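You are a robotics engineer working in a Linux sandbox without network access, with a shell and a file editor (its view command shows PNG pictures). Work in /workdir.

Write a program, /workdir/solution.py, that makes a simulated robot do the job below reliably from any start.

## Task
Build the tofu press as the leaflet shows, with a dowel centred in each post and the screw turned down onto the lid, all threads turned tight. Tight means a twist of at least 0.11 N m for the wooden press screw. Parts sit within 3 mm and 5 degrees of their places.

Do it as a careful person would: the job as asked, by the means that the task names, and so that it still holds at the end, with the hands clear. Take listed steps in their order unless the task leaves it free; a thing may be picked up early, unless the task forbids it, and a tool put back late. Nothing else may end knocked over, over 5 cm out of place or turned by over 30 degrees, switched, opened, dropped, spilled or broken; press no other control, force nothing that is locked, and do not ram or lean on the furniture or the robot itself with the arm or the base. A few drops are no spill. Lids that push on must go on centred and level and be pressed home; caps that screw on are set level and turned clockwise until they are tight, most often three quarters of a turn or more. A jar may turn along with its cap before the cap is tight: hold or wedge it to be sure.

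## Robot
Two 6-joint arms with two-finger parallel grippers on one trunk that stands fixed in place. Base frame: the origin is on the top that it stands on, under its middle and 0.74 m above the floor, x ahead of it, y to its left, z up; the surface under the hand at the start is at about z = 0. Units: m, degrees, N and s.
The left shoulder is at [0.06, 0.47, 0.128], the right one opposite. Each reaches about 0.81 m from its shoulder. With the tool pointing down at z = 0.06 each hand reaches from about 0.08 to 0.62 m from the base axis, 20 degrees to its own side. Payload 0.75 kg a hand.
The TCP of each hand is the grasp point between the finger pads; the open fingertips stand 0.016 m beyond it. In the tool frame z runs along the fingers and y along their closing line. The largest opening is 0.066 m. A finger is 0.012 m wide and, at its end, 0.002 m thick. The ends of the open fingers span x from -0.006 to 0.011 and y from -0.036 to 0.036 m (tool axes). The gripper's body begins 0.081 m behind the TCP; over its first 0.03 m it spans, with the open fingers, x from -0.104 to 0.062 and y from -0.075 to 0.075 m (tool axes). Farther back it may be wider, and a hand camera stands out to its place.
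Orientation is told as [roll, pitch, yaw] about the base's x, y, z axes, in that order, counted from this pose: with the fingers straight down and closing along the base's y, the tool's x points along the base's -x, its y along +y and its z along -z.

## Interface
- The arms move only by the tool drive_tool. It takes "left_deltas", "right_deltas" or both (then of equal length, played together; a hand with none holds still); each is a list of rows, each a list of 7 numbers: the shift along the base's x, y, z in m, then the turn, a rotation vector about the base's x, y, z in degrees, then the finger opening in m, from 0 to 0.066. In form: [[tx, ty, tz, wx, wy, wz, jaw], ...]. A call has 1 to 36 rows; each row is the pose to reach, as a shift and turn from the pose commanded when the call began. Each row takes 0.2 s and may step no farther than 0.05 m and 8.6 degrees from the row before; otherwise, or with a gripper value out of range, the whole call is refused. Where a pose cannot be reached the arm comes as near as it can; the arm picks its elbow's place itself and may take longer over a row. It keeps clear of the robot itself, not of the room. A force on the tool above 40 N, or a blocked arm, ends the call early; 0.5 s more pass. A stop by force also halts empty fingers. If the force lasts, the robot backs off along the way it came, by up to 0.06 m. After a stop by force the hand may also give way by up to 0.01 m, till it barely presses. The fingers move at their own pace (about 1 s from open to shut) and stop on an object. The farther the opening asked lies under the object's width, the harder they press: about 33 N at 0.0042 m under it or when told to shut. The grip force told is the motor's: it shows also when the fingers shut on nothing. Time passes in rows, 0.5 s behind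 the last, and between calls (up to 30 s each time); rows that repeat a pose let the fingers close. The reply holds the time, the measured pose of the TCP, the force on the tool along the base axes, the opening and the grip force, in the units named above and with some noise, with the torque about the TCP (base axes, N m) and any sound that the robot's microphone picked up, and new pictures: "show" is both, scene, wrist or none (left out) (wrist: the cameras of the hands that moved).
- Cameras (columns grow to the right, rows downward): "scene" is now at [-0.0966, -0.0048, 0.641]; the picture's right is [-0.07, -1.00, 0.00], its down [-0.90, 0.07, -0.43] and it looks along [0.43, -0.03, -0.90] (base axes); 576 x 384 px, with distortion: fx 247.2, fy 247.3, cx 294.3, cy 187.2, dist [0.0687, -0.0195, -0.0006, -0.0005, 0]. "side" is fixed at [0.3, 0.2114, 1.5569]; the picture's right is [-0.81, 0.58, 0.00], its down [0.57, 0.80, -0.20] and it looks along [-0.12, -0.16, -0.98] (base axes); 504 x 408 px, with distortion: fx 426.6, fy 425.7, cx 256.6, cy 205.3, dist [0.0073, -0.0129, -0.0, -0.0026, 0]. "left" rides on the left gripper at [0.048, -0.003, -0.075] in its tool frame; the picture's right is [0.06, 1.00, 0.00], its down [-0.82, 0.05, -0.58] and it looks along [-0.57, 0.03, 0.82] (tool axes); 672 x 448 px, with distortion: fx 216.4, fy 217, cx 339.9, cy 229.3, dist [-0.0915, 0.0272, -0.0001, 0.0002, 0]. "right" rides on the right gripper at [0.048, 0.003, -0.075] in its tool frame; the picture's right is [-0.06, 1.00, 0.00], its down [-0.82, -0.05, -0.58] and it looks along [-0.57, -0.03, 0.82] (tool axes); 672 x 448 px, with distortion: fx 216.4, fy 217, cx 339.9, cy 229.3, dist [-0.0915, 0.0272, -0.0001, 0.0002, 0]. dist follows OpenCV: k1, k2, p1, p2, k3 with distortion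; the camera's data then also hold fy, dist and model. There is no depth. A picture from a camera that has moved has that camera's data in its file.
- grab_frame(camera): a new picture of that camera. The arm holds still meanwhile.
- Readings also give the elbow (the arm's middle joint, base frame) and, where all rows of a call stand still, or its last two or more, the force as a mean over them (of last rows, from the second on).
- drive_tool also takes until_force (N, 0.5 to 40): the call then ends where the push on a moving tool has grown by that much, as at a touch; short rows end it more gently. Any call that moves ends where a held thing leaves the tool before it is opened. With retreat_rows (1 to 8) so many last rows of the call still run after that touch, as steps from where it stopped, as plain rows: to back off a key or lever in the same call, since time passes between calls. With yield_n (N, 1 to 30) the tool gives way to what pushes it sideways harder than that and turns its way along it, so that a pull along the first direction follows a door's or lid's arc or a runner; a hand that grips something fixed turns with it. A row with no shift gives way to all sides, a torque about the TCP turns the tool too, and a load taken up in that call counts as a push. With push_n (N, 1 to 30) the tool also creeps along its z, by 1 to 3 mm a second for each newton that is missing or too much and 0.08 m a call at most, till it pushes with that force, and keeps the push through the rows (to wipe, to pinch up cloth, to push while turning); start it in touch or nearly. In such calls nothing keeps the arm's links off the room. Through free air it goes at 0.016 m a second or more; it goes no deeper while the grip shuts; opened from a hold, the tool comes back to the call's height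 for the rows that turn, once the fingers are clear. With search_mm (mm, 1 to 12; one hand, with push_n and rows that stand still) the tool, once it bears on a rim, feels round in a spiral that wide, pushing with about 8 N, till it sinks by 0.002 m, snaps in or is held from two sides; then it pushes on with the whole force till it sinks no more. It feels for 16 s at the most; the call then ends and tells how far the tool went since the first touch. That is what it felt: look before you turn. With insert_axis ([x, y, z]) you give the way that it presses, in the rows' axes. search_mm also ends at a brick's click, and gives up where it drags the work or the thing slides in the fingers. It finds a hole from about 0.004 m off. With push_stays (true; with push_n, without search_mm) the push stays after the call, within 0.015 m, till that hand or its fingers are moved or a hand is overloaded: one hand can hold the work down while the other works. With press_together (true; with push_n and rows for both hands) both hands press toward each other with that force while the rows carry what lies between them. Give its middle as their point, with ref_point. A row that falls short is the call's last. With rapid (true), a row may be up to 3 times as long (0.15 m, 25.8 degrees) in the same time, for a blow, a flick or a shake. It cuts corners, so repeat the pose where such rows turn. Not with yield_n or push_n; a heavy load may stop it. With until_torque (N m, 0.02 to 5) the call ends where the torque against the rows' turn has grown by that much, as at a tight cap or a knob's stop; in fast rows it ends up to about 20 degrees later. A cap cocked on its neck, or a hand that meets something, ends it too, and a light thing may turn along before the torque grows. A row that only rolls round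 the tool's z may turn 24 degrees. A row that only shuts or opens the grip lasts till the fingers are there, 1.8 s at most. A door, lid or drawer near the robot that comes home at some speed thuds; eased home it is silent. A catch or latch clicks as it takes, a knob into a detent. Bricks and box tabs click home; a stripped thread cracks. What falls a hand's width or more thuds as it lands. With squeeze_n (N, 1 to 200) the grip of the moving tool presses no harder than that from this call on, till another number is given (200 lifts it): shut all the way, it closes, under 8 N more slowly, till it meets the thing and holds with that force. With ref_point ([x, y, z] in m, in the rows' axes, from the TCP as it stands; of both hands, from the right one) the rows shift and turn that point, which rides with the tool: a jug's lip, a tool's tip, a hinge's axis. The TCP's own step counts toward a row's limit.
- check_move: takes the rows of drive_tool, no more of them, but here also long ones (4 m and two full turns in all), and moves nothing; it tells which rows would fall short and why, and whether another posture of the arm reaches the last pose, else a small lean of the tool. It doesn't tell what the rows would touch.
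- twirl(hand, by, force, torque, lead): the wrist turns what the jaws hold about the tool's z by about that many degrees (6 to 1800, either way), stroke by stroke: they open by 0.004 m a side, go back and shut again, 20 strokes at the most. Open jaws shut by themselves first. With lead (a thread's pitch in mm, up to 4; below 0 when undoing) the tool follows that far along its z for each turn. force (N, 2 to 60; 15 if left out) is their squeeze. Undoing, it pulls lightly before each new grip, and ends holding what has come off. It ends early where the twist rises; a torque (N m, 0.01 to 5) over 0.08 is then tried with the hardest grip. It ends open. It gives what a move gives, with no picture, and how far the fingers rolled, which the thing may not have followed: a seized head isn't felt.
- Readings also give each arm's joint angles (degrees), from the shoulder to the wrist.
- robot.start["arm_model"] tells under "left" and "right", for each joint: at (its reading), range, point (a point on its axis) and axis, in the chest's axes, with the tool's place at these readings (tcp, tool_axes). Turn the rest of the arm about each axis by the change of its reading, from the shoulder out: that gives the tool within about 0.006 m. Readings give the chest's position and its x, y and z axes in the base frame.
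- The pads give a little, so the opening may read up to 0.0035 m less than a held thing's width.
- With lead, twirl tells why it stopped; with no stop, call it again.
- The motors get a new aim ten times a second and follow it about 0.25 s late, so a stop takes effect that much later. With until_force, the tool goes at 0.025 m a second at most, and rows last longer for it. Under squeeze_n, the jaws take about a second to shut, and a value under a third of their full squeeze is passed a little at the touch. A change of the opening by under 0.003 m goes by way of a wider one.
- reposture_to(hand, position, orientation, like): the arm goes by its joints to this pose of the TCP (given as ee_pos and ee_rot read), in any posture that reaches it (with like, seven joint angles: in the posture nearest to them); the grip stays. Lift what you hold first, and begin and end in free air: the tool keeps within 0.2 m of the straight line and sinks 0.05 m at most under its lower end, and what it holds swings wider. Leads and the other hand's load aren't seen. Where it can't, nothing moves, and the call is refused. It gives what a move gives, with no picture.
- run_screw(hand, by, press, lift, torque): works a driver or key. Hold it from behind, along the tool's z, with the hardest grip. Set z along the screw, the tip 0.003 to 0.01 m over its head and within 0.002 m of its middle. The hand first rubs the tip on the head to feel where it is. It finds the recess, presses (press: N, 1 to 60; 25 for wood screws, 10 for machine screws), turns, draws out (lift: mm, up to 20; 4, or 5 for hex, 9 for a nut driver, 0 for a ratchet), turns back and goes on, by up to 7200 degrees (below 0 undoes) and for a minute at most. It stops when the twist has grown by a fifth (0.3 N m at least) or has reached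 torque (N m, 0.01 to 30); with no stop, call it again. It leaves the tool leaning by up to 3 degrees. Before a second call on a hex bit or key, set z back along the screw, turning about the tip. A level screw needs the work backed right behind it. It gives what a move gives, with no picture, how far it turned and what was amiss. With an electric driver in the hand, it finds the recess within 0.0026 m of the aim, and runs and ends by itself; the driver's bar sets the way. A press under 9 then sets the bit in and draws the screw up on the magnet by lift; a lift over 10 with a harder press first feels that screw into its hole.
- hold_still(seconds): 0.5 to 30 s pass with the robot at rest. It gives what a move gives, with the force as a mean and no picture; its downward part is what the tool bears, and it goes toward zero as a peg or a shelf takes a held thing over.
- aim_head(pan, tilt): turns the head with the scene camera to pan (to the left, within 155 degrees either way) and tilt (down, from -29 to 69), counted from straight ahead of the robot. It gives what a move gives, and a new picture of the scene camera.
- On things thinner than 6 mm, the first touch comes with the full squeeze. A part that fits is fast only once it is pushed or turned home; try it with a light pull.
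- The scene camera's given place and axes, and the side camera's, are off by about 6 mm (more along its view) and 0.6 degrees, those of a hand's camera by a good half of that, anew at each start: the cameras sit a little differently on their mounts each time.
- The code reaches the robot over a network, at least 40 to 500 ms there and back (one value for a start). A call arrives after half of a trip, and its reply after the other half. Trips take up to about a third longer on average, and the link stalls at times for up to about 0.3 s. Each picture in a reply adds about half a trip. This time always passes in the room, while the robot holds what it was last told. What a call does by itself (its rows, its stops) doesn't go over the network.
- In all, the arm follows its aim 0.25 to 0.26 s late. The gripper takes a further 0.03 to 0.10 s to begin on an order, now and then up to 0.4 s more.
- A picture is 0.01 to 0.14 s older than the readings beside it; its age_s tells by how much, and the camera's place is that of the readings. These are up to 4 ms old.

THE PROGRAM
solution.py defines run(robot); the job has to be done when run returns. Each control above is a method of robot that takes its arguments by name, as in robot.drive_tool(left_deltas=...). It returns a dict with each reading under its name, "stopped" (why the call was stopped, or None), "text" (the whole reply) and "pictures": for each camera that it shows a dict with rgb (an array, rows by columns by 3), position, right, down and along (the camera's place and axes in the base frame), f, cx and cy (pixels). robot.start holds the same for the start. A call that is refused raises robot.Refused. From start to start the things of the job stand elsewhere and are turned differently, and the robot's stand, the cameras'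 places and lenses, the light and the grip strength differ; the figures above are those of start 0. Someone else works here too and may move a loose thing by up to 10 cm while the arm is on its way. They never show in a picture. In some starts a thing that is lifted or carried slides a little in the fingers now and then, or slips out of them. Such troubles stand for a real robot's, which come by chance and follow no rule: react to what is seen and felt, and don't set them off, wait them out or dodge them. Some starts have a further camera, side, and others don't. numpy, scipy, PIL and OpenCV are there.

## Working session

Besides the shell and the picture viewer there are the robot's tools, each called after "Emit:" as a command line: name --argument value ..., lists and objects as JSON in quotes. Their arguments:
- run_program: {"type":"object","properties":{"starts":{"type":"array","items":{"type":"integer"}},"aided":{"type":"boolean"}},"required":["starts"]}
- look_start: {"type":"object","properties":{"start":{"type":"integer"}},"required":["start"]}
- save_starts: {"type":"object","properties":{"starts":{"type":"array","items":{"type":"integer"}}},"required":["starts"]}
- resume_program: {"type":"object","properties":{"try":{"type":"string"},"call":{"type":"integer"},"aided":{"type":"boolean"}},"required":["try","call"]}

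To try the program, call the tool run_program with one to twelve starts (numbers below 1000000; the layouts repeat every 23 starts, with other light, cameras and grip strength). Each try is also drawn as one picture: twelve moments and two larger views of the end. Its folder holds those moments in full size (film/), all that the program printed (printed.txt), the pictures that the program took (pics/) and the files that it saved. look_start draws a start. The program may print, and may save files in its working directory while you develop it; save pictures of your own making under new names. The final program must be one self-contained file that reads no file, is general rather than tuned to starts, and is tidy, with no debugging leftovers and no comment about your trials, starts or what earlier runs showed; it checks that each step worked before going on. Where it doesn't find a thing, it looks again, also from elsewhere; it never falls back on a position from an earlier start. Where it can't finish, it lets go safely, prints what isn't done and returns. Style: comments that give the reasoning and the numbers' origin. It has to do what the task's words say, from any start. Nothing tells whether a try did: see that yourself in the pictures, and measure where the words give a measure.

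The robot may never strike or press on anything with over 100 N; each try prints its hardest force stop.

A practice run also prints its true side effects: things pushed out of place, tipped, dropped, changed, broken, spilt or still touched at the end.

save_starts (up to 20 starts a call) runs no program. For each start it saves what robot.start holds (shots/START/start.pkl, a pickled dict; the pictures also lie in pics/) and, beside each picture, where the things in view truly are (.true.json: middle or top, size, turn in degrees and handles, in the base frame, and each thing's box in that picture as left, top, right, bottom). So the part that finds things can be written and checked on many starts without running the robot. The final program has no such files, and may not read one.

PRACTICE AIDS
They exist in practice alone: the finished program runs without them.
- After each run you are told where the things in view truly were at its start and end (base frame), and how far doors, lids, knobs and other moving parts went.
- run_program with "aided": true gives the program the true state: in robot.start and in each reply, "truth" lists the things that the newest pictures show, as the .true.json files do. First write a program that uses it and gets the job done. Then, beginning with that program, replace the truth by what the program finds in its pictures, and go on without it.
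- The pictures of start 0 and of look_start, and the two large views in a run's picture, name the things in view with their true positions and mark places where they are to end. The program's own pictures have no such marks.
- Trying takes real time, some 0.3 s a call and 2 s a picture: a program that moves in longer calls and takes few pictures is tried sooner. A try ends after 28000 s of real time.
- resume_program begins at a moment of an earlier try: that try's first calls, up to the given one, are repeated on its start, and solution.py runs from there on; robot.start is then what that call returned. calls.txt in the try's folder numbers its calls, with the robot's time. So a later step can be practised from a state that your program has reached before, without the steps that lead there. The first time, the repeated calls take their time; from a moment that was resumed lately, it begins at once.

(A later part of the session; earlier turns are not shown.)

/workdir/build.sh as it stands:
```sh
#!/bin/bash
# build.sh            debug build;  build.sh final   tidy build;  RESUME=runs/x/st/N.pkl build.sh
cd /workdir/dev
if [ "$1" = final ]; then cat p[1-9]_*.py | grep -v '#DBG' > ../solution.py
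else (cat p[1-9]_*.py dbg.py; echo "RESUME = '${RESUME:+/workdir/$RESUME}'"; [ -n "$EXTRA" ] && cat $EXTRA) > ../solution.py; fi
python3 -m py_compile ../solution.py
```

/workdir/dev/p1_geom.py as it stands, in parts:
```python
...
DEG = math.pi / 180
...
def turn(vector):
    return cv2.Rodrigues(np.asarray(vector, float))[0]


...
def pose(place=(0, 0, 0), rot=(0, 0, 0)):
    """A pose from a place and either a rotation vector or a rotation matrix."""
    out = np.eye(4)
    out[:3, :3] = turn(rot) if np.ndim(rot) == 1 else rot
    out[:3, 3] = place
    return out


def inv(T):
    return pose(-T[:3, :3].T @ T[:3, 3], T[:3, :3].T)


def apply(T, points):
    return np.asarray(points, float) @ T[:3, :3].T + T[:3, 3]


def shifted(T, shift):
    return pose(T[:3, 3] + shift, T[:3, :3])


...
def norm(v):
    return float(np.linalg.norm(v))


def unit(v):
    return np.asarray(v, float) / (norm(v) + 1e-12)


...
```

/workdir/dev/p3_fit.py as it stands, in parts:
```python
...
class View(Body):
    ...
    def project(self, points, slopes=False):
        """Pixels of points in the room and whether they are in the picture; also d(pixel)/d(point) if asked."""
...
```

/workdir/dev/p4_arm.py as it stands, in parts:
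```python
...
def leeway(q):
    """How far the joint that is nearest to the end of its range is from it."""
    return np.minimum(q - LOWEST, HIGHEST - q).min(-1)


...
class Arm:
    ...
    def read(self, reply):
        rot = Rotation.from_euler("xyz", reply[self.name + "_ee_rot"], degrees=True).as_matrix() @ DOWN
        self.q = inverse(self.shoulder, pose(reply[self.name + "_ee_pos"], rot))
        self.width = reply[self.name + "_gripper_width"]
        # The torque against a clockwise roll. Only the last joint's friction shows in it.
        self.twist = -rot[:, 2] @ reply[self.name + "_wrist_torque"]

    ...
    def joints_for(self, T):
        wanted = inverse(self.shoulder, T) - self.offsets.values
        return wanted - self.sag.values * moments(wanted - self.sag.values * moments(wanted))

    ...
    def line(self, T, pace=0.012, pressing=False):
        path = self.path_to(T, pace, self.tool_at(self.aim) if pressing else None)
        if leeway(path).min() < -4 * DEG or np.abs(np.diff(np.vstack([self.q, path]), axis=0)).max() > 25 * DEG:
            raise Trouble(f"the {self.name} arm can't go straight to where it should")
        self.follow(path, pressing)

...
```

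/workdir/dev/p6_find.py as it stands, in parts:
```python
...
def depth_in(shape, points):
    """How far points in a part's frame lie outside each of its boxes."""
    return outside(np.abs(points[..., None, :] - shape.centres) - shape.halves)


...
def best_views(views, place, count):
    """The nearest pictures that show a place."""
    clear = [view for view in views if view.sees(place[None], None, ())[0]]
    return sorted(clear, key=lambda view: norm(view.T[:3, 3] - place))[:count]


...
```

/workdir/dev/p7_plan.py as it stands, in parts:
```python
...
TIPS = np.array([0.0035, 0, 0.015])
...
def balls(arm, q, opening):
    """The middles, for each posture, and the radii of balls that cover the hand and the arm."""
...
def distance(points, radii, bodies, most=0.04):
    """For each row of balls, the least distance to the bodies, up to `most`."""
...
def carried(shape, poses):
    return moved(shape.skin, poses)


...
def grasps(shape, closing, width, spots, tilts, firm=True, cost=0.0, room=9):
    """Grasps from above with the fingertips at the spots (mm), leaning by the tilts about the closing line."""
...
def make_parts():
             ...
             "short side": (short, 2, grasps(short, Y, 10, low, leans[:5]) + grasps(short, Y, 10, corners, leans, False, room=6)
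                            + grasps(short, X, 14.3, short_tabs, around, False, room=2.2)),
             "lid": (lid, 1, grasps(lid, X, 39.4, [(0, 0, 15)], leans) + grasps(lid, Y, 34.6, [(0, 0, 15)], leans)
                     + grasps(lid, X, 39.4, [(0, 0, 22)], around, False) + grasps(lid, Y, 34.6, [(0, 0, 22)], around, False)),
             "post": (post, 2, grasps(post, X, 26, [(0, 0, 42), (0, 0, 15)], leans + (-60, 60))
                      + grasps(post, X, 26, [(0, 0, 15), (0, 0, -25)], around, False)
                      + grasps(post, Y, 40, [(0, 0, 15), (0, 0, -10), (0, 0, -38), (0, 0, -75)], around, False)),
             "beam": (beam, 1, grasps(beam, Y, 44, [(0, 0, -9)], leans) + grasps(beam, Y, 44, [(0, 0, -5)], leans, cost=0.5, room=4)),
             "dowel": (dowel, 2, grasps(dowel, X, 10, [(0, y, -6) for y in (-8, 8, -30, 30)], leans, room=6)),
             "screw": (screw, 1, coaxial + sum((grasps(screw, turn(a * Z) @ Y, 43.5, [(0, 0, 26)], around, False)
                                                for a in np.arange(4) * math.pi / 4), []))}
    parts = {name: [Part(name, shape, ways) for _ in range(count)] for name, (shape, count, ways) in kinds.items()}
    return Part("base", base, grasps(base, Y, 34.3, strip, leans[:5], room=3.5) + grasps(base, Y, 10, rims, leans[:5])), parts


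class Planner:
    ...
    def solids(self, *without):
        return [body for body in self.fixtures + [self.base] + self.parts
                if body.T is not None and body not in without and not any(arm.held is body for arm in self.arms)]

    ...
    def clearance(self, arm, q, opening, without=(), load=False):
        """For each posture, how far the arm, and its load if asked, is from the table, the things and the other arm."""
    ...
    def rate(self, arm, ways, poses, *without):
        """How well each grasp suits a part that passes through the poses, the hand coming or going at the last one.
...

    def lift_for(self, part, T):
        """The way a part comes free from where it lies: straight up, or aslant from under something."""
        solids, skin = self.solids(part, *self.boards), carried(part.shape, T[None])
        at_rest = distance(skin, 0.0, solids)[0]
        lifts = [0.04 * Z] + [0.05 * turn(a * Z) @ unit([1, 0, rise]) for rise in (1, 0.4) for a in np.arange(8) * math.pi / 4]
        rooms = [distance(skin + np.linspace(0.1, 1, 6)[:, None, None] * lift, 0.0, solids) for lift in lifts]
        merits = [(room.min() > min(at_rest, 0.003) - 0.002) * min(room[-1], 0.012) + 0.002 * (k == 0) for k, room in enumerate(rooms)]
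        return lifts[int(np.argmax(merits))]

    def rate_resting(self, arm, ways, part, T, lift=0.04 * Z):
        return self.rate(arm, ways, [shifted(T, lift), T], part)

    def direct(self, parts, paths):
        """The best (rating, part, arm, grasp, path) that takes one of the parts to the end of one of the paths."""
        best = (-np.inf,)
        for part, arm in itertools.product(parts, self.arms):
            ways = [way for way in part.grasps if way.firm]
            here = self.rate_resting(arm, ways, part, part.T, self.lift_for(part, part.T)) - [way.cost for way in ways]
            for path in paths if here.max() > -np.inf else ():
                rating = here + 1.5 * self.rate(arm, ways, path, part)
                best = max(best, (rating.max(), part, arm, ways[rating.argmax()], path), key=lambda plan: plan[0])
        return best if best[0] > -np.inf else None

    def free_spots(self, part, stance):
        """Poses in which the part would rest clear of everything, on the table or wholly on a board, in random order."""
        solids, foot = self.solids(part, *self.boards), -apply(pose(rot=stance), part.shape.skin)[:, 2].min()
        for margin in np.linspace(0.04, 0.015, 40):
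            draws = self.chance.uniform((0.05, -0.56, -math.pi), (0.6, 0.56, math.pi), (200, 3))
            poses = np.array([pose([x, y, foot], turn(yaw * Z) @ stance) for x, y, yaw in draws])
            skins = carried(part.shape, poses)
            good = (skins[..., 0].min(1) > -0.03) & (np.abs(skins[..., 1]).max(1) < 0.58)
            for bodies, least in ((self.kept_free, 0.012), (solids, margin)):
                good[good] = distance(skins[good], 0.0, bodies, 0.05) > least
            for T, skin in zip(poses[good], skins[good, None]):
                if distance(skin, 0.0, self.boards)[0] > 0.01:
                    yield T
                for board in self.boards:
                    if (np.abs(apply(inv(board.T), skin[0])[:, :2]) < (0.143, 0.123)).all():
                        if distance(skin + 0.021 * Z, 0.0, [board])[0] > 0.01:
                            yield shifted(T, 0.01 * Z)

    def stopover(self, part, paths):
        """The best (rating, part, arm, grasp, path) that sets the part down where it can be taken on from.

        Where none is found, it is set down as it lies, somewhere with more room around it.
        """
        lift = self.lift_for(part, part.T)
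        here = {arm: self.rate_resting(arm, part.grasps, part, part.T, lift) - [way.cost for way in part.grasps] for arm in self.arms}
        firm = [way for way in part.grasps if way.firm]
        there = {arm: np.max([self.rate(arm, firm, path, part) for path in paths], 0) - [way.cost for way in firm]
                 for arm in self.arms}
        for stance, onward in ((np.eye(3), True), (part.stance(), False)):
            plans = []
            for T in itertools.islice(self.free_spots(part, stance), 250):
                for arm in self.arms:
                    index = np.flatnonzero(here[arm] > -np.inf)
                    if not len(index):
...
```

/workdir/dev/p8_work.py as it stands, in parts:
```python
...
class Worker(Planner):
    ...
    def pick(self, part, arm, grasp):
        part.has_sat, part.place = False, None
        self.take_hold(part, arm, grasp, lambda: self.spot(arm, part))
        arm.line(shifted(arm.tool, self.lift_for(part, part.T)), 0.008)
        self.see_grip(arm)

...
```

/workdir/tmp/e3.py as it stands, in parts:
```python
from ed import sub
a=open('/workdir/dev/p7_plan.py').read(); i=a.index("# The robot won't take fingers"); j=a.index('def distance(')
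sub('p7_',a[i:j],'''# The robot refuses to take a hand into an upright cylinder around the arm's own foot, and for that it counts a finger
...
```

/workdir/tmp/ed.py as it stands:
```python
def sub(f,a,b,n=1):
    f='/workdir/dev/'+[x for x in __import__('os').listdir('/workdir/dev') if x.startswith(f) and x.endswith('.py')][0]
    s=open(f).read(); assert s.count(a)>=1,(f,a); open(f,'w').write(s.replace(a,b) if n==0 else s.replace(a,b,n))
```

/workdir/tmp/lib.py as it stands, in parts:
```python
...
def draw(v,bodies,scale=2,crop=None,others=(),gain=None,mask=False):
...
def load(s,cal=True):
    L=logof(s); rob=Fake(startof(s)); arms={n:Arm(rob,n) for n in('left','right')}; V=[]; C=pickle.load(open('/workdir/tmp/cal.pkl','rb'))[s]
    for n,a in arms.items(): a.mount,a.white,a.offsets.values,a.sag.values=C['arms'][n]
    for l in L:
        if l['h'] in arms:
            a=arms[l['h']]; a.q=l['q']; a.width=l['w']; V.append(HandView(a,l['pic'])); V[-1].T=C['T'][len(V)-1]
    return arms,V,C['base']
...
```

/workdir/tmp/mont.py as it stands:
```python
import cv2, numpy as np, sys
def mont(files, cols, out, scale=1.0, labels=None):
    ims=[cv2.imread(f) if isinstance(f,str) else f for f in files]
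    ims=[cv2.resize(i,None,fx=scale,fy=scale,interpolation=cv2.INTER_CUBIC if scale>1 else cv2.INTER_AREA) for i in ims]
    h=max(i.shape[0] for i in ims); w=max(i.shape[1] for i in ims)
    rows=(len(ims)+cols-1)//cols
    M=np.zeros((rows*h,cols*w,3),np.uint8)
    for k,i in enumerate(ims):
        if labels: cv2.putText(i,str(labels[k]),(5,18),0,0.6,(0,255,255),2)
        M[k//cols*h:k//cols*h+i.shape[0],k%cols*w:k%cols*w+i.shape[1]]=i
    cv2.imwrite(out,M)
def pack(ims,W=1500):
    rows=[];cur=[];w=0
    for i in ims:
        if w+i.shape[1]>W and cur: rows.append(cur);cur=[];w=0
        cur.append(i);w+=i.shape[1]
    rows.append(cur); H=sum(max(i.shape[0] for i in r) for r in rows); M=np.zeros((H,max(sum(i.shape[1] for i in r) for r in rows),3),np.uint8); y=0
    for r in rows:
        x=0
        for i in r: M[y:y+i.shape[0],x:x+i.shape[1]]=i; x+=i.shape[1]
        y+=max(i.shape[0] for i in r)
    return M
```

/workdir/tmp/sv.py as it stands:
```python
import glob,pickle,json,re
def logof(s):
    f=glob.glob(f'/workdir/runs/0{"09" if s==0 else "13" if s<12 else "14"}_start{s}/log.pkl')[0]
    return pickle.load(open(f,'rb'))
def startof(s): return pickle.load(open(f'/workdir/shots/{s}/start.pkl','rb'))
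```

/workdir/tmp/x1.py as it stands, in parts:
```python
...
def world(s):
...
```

```bash
cd /workdir/tmp && python3 - <<'E'
from ed import sub
a=open('/workdir/dev/p7_plan.py').read(); i=a.index("        best = (-np.inf,)\n"); j=a.index('    def free_spots(')
sub('p7_',a[i:j],'''        best = (-np.inf,)
        for part, arm, flip in itertools.product(parts, self.arms, (0, math.pi)):
            # Either end of a dowel may go in first.
            if flip and part.name != "dowel":
                continue
            ways, T = [way for way in part.grasps if way.firm], part.T @ pose(rot=flip * Z)
            here = self.rate_resting(arm, ways, part, T, self.lift_for(part, T)) - [way.cost for way in ways]
            for path in paths if here.max() > -np.inf else ():
                rating = here + 1.5 * self.rate(arm, ways, path, part)
                best = max(best, (rating.max(), part, arm, ways[rating.argmax()], path, T), key=lambda plan: plan[0])
        if best[0] == -np.inf:
            return None
        best[1].T = best[-1]
        return best[:-1]

''')
sub('p7_','-apply(pose(rot=stance), part.shape.skin)[:, 2].min()','-apply(pose(rot=stance), part.shape.points)[:, 2].min()')
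sub('p7_','''for y in (-8, 8, -30, 30)], leans, room=6)),''','''for y in (-8, 8, -30, 30)], leans, room=6)
                       + grasps(dowel, X, 10, [(0, y, -4) for y in (-8, -30)], leans, cost=1, room=6)),''')
E
cd ..; ./build.sh; cd tmp; cat > f5.py <<'E'
exec(open("/workdir/tmp/mock.py").read().rsplit("if __name__",1)[0])
print=builtins.print
J=world(9); p=J.kinds['post'][1]; a=J.arms[1]; lift=J.lift_for(p,p.T); print('lift',lift)
T=json.load(open(glob.glob('/workdir/shots/9/pics/*scene*.true.json')[0])); T=T['things'] if isinstance(T,dict) else T
print([(t['name'],t['centre'],t['yaw'],t['tilt']) for t in T if 'post' in t['name'] or 'leaf' in t['name'] or 'screw' in t['name']])
rows=[]
for g in p.grasps:
    tools=np.array([shifted(p.T,lift)@g.T,p.T@g.T,p.T@g.T@pose(-.03*Z),p.T@g.T@pose(-.06*Z)]); q=a.joints_for(tools)
    if leeway(q).min()<0: continue
    m,r=balls(a,q,g.opening); S=J.solids(p)
    d=np.array([[distance(m[:,j:j+1],r[j:j+1],[b]) for j in range(len(r))] for b in S]); b,j,k=np.unravel_index(d.argmin(),d.shape)
    rows.append((round(min(d.min(),(m[...,2]-r).min()+.003)*1e3,1),getattr(S[b],'name',S[b] is J.leaflet and 'leaflet'),int(j),int(k),(apply(g.T,TIPS)*1e3).round().tolist(),g.width,round(math.acos(-tools[1][2,2])/DEG),round(leeway(q).min()/DEG)))
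for r in sorted(rows,key=lambda r:-r[0])[:8]: print(r)
E
timeout 100 python3 f5.py 2>&1 | tail | cut -c1-300
```

```text
lift [0.04 0.   0.04]
[('press post', [0.075, -0.157, 0.082], -38.0, 0), ('press post', [0.621, -0.197, 0.016], 90.0, 89), ('wooden press screw', [0.537, -0.335, 0.039], -85.0, 0)]
(np.float64(-2.3), 'leaflet', 8, 0, [0.0, 0.0, -75.0], 0.04, 32, 15)
(np.float64(-5.7), 'leaflet', 9, 0, [0.0, 0.0, -75.0], 0.04, 17, 26)
(np.float64(-14.0), 'leaflet', 9, 1, [0.0, 0.0, -38.0], 0.04, 32, 20)
(np.float64(-20.0), 'leaflet', 10, 1, [0.0, 0.0, 15.0], 0.04, 47, 2)
(np.float64(-20.5), 'leaflet', 10, 0, [0.0, 0.0, -38.0], 0.04, 17, 15)
(np.float64(-22.0), 'leaflet', 10, 1, [0.0, 0.0, -10.0], 0.04, 32, 21)
(np.float64(-25.3), 'leaflet', 14, 0, [0.0, 0.0, 15.0], 0.04, 32, 14)
(np.float64(-56.3), False, 17, 1, [0.0, 0.0, -25.0], 0.026000000000000002, 88, 1)
```

```bash
cd /workdir/tmp && python3 - <<'E'
from ed import sub
sub('p7_','''        merits = [(room.min() > min(at_rest, 0.003) - 0.002) * min(room[-1], 0.012) + 0.002 * (k == 0) for k, room in enumerate(rooms)]
''','''        # Of equally free ways the straight one is best, and then one that leads towards the robot.
        merits = [(room.min() > min(at_rest, 0.003) - 0.002) * min(room[-1], 0.008) + 0.002 * (lift[2] == norm(lift)) - 0.01 * lift[0]
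                  for lift, room in zip(lifts, rooms)]
''')
E
cd ..; ./build.sh; cd tmp; timeout 100 python3 f5.py 2>&1 | tail | cut -c1-200 | head -6;  (TO=150 timeout 570 python3 mock.py 9 10 11 15 5 > m1.txt 2>&1 & TO=150 timeout 570 python3 mock.py 19 22 17 16 18 > m2.txt 2>&1; wait); cat m1.txt m2.txt | cut -c1-260
```

```text
lift [-0.03 -0.03  0.02]
[('press post', [0.075, -0.157, 0.082], -38.0, 0), ('press post', [0.621, -0.197, 0.016], 90.0, 89), ('wooden press screw', [0.537, -0.335, 0.039], -85.0, 0)]
(np.float64(-8.6), 'screw', 5, 0, [0.0, 0.0, -75.0], 0.04, 17, 30)
(np.float64(-11.0), 'screw', 5, 0, [0.0, 0.0, -75.0], 0.04, 32, 13)
(np.float64(-14.0), 'leaflet', 9, 1, [0.0, 0.0, -38.0], 0.04, 32, 17)
(np.float64(-19.2), 'leaflet', 9, 1, [0.0, 0.0, -38.0], 0.04, 17, 22)
9:0 drag loL4.9 loL4.7 shL4.8 shL4.6 liL4.6 poR4.8 <trouble: the post can't be taken where it lies> <trouble: the post can't be taken where it lies> <trouble: the post can't be taken where it lies> <trouble: the post can't be taken where it lies> <trouble: the
10:0 drag loL4.9 loL4.7 shL4.7 via-shL shL4.8 liL4.9 poR4.8 poR4.3 beR4.7 doR3.9 re-do1 doR3.8 re-do1 scR4.5 OK []  748s cpu 27
11:0 via-liL via-beR drag loL4.9 loL4.7 shL4.8 shL4.6 liL4.9 poR4.8 poR4.3 beR4.6 doR3.9 re-do1 doR3.9 re-do1 scR4.5 OK []  805s cpu 48
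15:0 via-beR drag loL4.9 loL4.7 shL4.8 shL4.8 liL4.9 poR4.7 via-poR poR4.2 beR4.6 doR3.8 re-do1 doR3.8 re-do1 scR4.5 OK []  829s cpu 43
5:0 via-poR via-beR drag loL4.9 loL4.7 shL4.8 shL4.7 liL4.7 poR4.8 poR4.2 beR4.6 doR3.8 re-do1 doR3.7 re-do1 scR4.5 OK []  802s cpu 44
19:0 via-beR drag loL5.0 loL4.8 shL4.7 via-shL shL4.9 liL4.8 poR4.8 poR4.3 beR4.6 doR3.8 re-do1 doR3.8 re-do1 scR4.5 OK [] foot 5 813s cpu 39
22:0 via-beR drag loL4.9 loL4.7 shL4.7 shL4.7 liL4.7 poR4.7 via-poR poR4.7 beR4.6 doR3.8 re-do1 doR3.4 re-do1 via-scR scL4.7 OK [] foot 9 852s cpu 54
17:0 via-beR drag loL5.0 loL4.7 shL4.8 shL4.4 liL4.7 poR4.8 poR4.2 beR4.6 doR3.8 re-do1 doR3.5 re-do1 scR4.5 OK [] foot 5 765s cpu 40
16:0 drag loL5.0 loL4.8 shL4.7 shL4.5 liL4.9 poR4.8 poR4.3 beR4.4 doR3.8 re-do1 doR3.7 re-do1 scR4.5 OK []  739s cpu 24
18:0 via-scR drag loL5.0 loL4.7 shL4.8 shL4.6 liL4.7 poR4.8 poR4.3 beR4.8 doR3.8 re-do1 doR3.7 re-do1 scR4.5 OK [] foot 11 765s cpu 28
```

```bash
cd /workdir/tmp && cat >> f5.py <<'E'
sk=carried(p.shape,p.T[None]); S=J.solids(p,*J.boards)
print('rest',distance(sk,0.,S)*1e3,'straight',distance(sk+np.linspace(.1,1,6)[:,None,None]*.04*Z,0.,S)*1e3)
pts=sk[0]+.04*Z; d=depth_in(J.leaflet.shape,apply(inv(J.leaflet.T),pts)).min(1); print(pts[d.argmin()]*1e3)
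E
python3 f5.py 2>&1 | tail -2; ls ../runs/013_start9/pics | head -50 | tr '\n' ' '; sed -n 1,30p lib.py | cut -c1-200
```

```text
rest [-2.45] straight [0.42 7.38 7.58 4.49 4.48 2.17]
[ 577.46 -190.4    67.28]
000_left.json 000_left.png 000_right.json 000_right.png 000_scene.json 000_scene.png 000_side.json 000_side.png 007_left.json 007_left.png 009_left.json 009_left.png 010_left.json 010_left.png 013_left.json 013_left.png 015_left.json 015_left.png 016_left.json 016_left.png 018_left.json 018_left.png 019_left.json 019_left.png 022_left.json 022_left.png 024_left.json 024_left.png 028_right.json 028_right.png 030_right.json 030_right.png 031_right.json 031_right.png 034_right.json 034_right.png 036_right.json 036_right.png 037_right.json 037_right.png 039_right.json 039_right.png 040_right.json 040_right.png 043_right.json 043_right.png 045_right.json 045_right.png 048_scene.json 048_scene.png import sys,pickle,glob,json,time,os
sys.path.insert(0,'/workdir/tmp')
from mont import *
from sv import *
for f in os.environ.get('PARTS','p1_geom p2_parts p3_fit p4_arm p5_see p6_find p7_plan p8_work p9_job').split():
    if os.path.exists(f'/workdir/dev/{f}.py'): exec(compile(open(f'/workdir/dev/{f}.py').read(),f,'exec'))
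np.set_printoptions(precision=2,suppress=True,linewidth=200)
class Fake:
    def __init__(s,start): s.start=start
def draw(v,bodies,scale=2,crop=None,others=(),gain=None,mask=False):
    im=v.rgb[...,::-1]; im=cv2.convertScaleAbs(im,alpha=gain or 230/np.percentile(im,99))
    if mask: im[v.hidden,2]=np.minimum(im[v.hidden,2].astype(int)+70,255)
    im=cv2.resize(im,None,fx=scale,fy=scale,interpolation=cv2.INTER_CUBIC); allp=[]
    for b in bodies:
        e=Edges(v,b,list(bodies)+list(others),2)
        if not len(e.index): continue
        w=e.match(0.9)[1]/e.share; allp.append(e.pixels)
        for p,k in zip(e.pixels,w): cv2.circle(im,tuple(int(x) for x in ((p+0.5)*scale-0.5)*16),14,(0,255,0) if k>0.4 else (255,0,255),-1,cv2.LINE_AA,4)
    if crop and allp:
        P=np.vstack(allp); lo=np.maximum(P.min(0)-crop,0)*scale; hi=(P.max(0)+crop)*scale
        im=im[int(lo[1]):int(hi[1]),int(lo[0]):int(hi[0])]
    return im
def truthof(s):
    out=[]
    for f in glob.glob(f'/workdir/shots/{s}/pics/*.true.json'):
        for t in json.load(open(f))['things']:
            if not any(t['name']==o['name'] and t['centre']==o['centre'] for o in out): out.append(t)
    return out
def load(s,cal=True):
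    L=logof(s); rob=Fake(startof(s)); arms={n:Arm(rob,n) for n in('left','right')}; V=[]; C=pickle.load(open('/workdir/tmp/cal.pkl','rb'))[s]
```

```bash
cd /workdir/tmp && sed -n 30,45p lib.py | cut -c1-260; cat > f6.py <<'E'
exec(open('/workdir/tmp/x1.py').read().split("if __name__")[0])
J=world(9); r=load(9); V=[x for x in r if isinstance(x,list) and x and isinstance(x[0],View)][0]; p=J.kinds['post'][1]
vs=best_views(V,p.T[:3,3],2)
ims=[]
for v in vs:
    im=draw(v,[p,J.leaflet],3); c=v.project(p.T[:3,3][None])[0][0]*3; c=np.clip(c,330,np.array(im.shape[1::-1])-330).astype(int); ims.append(im[c[1]-330:c[1]+330,c[0]-330:c[0]+330])
cv2.imwrite('a.png',np.hstack(ims))
E
timeout 100 python3 f6.py 2>&1 | tail -3
```

```text
    L=logof(s); rob=Fake(startof(s)); arms={n:Arm(rob,n) for n in('left','right')}; V=[]; C=pickle.load(open('/workdir/tmp/cal.pkl','rb'))[s]
    for n,a in arms.items(): a.mount,a.white,a.offsets.values,a.sag.values=C['arms'][n]
    for l in L:
        if l['h'] in arms:
            a=arms[l['h']]; a.q=l['q']; a.width=l['w']; V.append(HandView(a,l['pic'])); V[-1].T=C['T'][len(V)-1]
    return arms,V,C['base']
SHAPES={'tofu press base':base_shape,'long mould side':long_shape,'short mould side':short_shape,'mould lid':lid_shape,'press post':post_shape,'press beam':beam_shape,'beam dowel':dowel_shape,'wooden press screw':screw_shape}
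def gauge(s,baseT):
    tr=[t for t in truthof(s) if 'base' in t['name']][0]
    return pose(baseT[:3,3]-tr['centre'])
def topmap(P,extra=(),sc=450,label=''):
    im=np.full((int(0.85*sc),int(1.3*sc),3),235,np.uint8)
    def px(p): return np.stack([(0.65-p[...,1])*sc,(0.75-p[...,0])*sc],-1).astype(np.int32)
    col={0:(90,150,200),1:(60,200,220),2:(60,60,160),3:(40,70,110),4:(200,160,110),6:(255,255,255)}
    for b in P.fixtures+[P.base]+P.parts+list(extra):
        if b.T is None: continue
```

View /workdir/tmp/a.png

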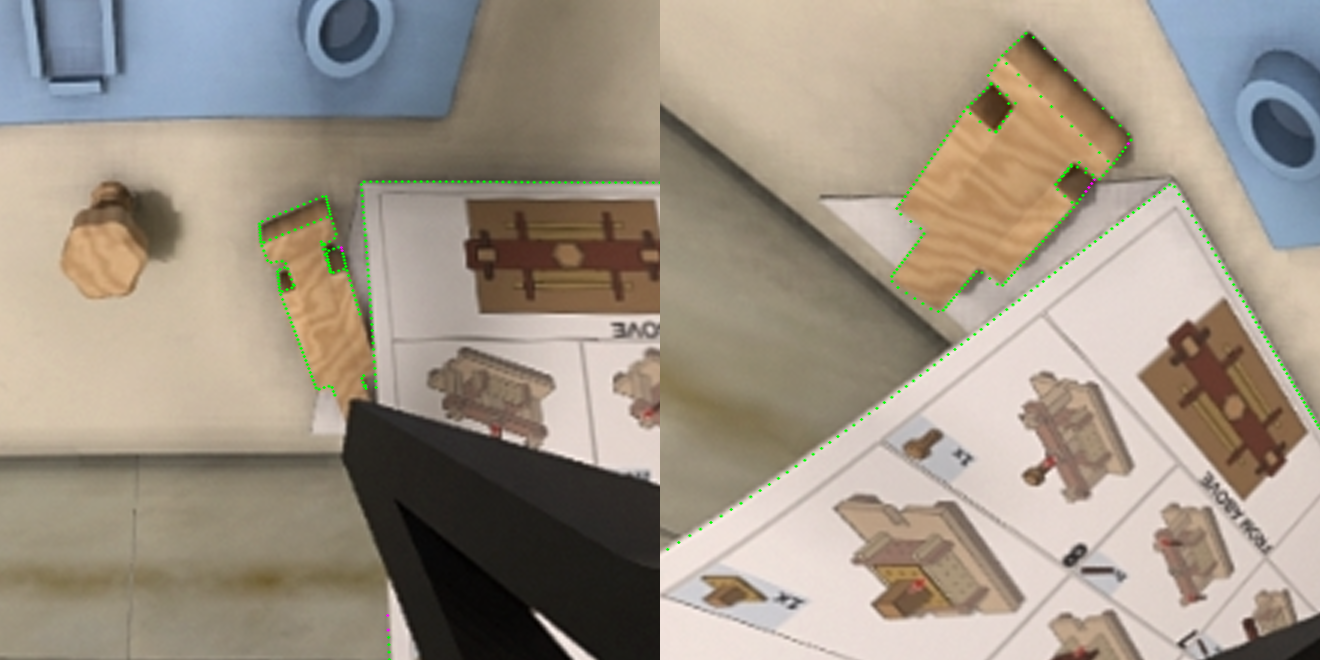

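```bash
cd /workdir/tmp && python3 - <<'E'
from ed import sub
a=open('/workdir/dev/p7_plan.py').read(); i=a.index("    def lift_for("); j=a.index('    def direct(')
sub('p7_',a[i:j],'''    def lifts(self, part, T):
        """The ways in which a part comes free from where it lies: straight up, or else aslant from under something."""
        solids, skin = self.solids(part, *self.boards), carried(part.shape, T[None])
        at_rest, free = distance(skin, 0.0, solids)[0], []
        for lift in [0.04 * Z] + [0.05 * turn(a * Z) @ unit([1, 0, rise]) for rise in (2, 0.7) for a in np.arange(8) * math.pi / 4]:
            room = distance(skin + np.linspace(0.1, 1, 6)[:, None, None] * lift, 0.0, solids)
            if room.min() > min(at_rest, 0.003) - 0.002 and room[-1] > 0.007:
                free.append(lift)
                if lift[2] == norm(lift):
                    break
        return free or [0.04 * Z]

    def rate_resting(self, arm, ways, part, T, lift=0.04 * Z):
        return self.rate(arm, ways, [shifted(T, lift), T], part)

    def rate_taking(self, arm, ways, part, T):
        return np.max([self.rate_resting(arm, ways, part, T, lift) for lift in self.lifts(part, T)], 0) - [way.cost for way in ways]

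''')
sub('p7_','self.rate_resting(arm, ways, part, T, self.lift_for(part, T)) - [way.cost for way in ways]','self.rate_taking(arm, ways, part, T)')
sub('p7_','''        lift = self.lift_for(part, part.T)
        here = {arm: self.rate_resting(arm, part.grasps, part, part.T, lift) - [way.cost for way in part.grasps] for arm in self.arms}
''','''        here = {arm: self.rate_taking(arm, part.grasps, part, part.T) for arm in self.arms}
''')
sub('p8_','''        arm.line(shifted(arm.tool, self.lift_for(part, part.T)), 0.008)
''','''        arm.line(shifted(arm.tool, max(self.lifts(part, part.T), key=room)), 0.008)
''')
sub('p8_','''        part.has_sat, part.place = False, None
''','''        def room(lift):
            q = arm.joints_for(shifted(arm.tool, lift)[None])
            return min(self.clearance(arm, q, arm.width, load=True)[0], leeway(q)[0] / 10)

        part.has_sat, part.place = False, None
''')
E
cd ..; ./build.sh; cd tmp; sed -i 's/lift=J.lift_for(p,p.T)/print(np.array(J.lifts(p,p.T))*1e3); print(np.sort(J.rate_taking(a,p.grasps,p,p.T))[-4:]); lift=0.04*Z/' f5.py; timeout 100 python3 f5.py 2>&1 | cut -c1-200 | head -16;  (TO=150 timeout 570 python3 mock.py 9 > m1.txt 2>&1 & TO=150 timeout 570 python3 mock.py 5 > m2.txt 2>&1; wait); cat m1.txt m2.txt | cut -c1-260
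```

```text
[[ 22.36   0.    44.72]
 [-15.81 -15.81  44.72]
 [ -0.   -22.36  44.72]
 [ 15.81 -15.81  44.72]
 [ 40.96   0.    28.67]
 [-28.96 -28.96  28.67]
 [ -0.   -40.96  28.67]
 [ 28.96 -28.96  28.67]]
[-inf -inf -inf -inf]
lift [0.   0.   0.04]
[('press post', [0.075, -0.157, 0.082], -38.0, 0), ('press post', [0.621, -0.197, 0.016], 90.0, 89), ('wooden press screw', [0.537, -0.335, 0.039], -85.0, 0)]
(np.float64(-1.9), 'screw', 5, 2, [0.0, 0.0, -75.0], 0.04, 32, 15)
(np.float64(-4.0), 'leaflet', 17, 1, [0.0, 0.0, -75.0], 0.04, 17, 30)
(np.float64(-14.0), 'leaflet', 9, 1, [0.0, 0.0, -38.0], 0.04, 32, 20)
(np.float64(-20.0), 'leaflet', 10, 1, [0.0, 0.0, 15.0], 0.04, 47, 2)
(np.float64(-21.2), 'leaflet', 17, 0, [0.0, 0.0, -75.0], 0.04, 3, 18)
9:0 drag loL4.9 loL4.7 shL4.8 shL4.6 liL4.6 poR4.8 <trouble: the post can't be taken where it lies> <trouble: the post can't be taken where it lies> <trouble: the post can't be taken where it lies> <trouble: the post can't be taken where it lies> <trouble: the
5:0 via-poR via-beR drag loL4.9 loL4.7 shL4.8 shL4.7 liL4.7 poR4.8 poR4.2 beR4.6 doR3.8 re-do1 doR3.7 re-do1 scR4.5 OK []  802s cpu 51
```

```bash
cd /workdir; wc -l dev/*.py; ls
```

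```text
ALWAYS pipe offline scripts through 2>&1 | tail -N (a recursion traceback once ate 25k tokens)
    96 dev/dbg.py
     1 dev/flag.py
    53 dev/k0.py
    29 dev/k1.py
   157 dev/p1_geom.py
   174 dev/p2_parts.py
   227 dev/p3_fit.py
   243 dev/p4_arm.py
   134 dev/p5_see.py
   260 dev/p6_find.py
   372 dev/p7_plan.py
   454 dev/p8_work.py
   431 dev/p9_job.py
    89 dev/shapes_par.py
    29 dev/x0.py
    53 dev/x1.py
    23 dev/x10.py
    39 dev/x11.py
    14 dev/x2.py
    16 dev/x3.py
    36 dev/x4.py
    36 dev/x5.py
    27 dev/x6.py
    14 dev/x7.py
    44 dev/x8.py
     3 dev/x9.py
  3054 total
__pycache__
build.sh
dev
dev_bak_024
dev_bak_025
dev_bak_027
pics
runs
shots
solution.py
start0
tmp
```

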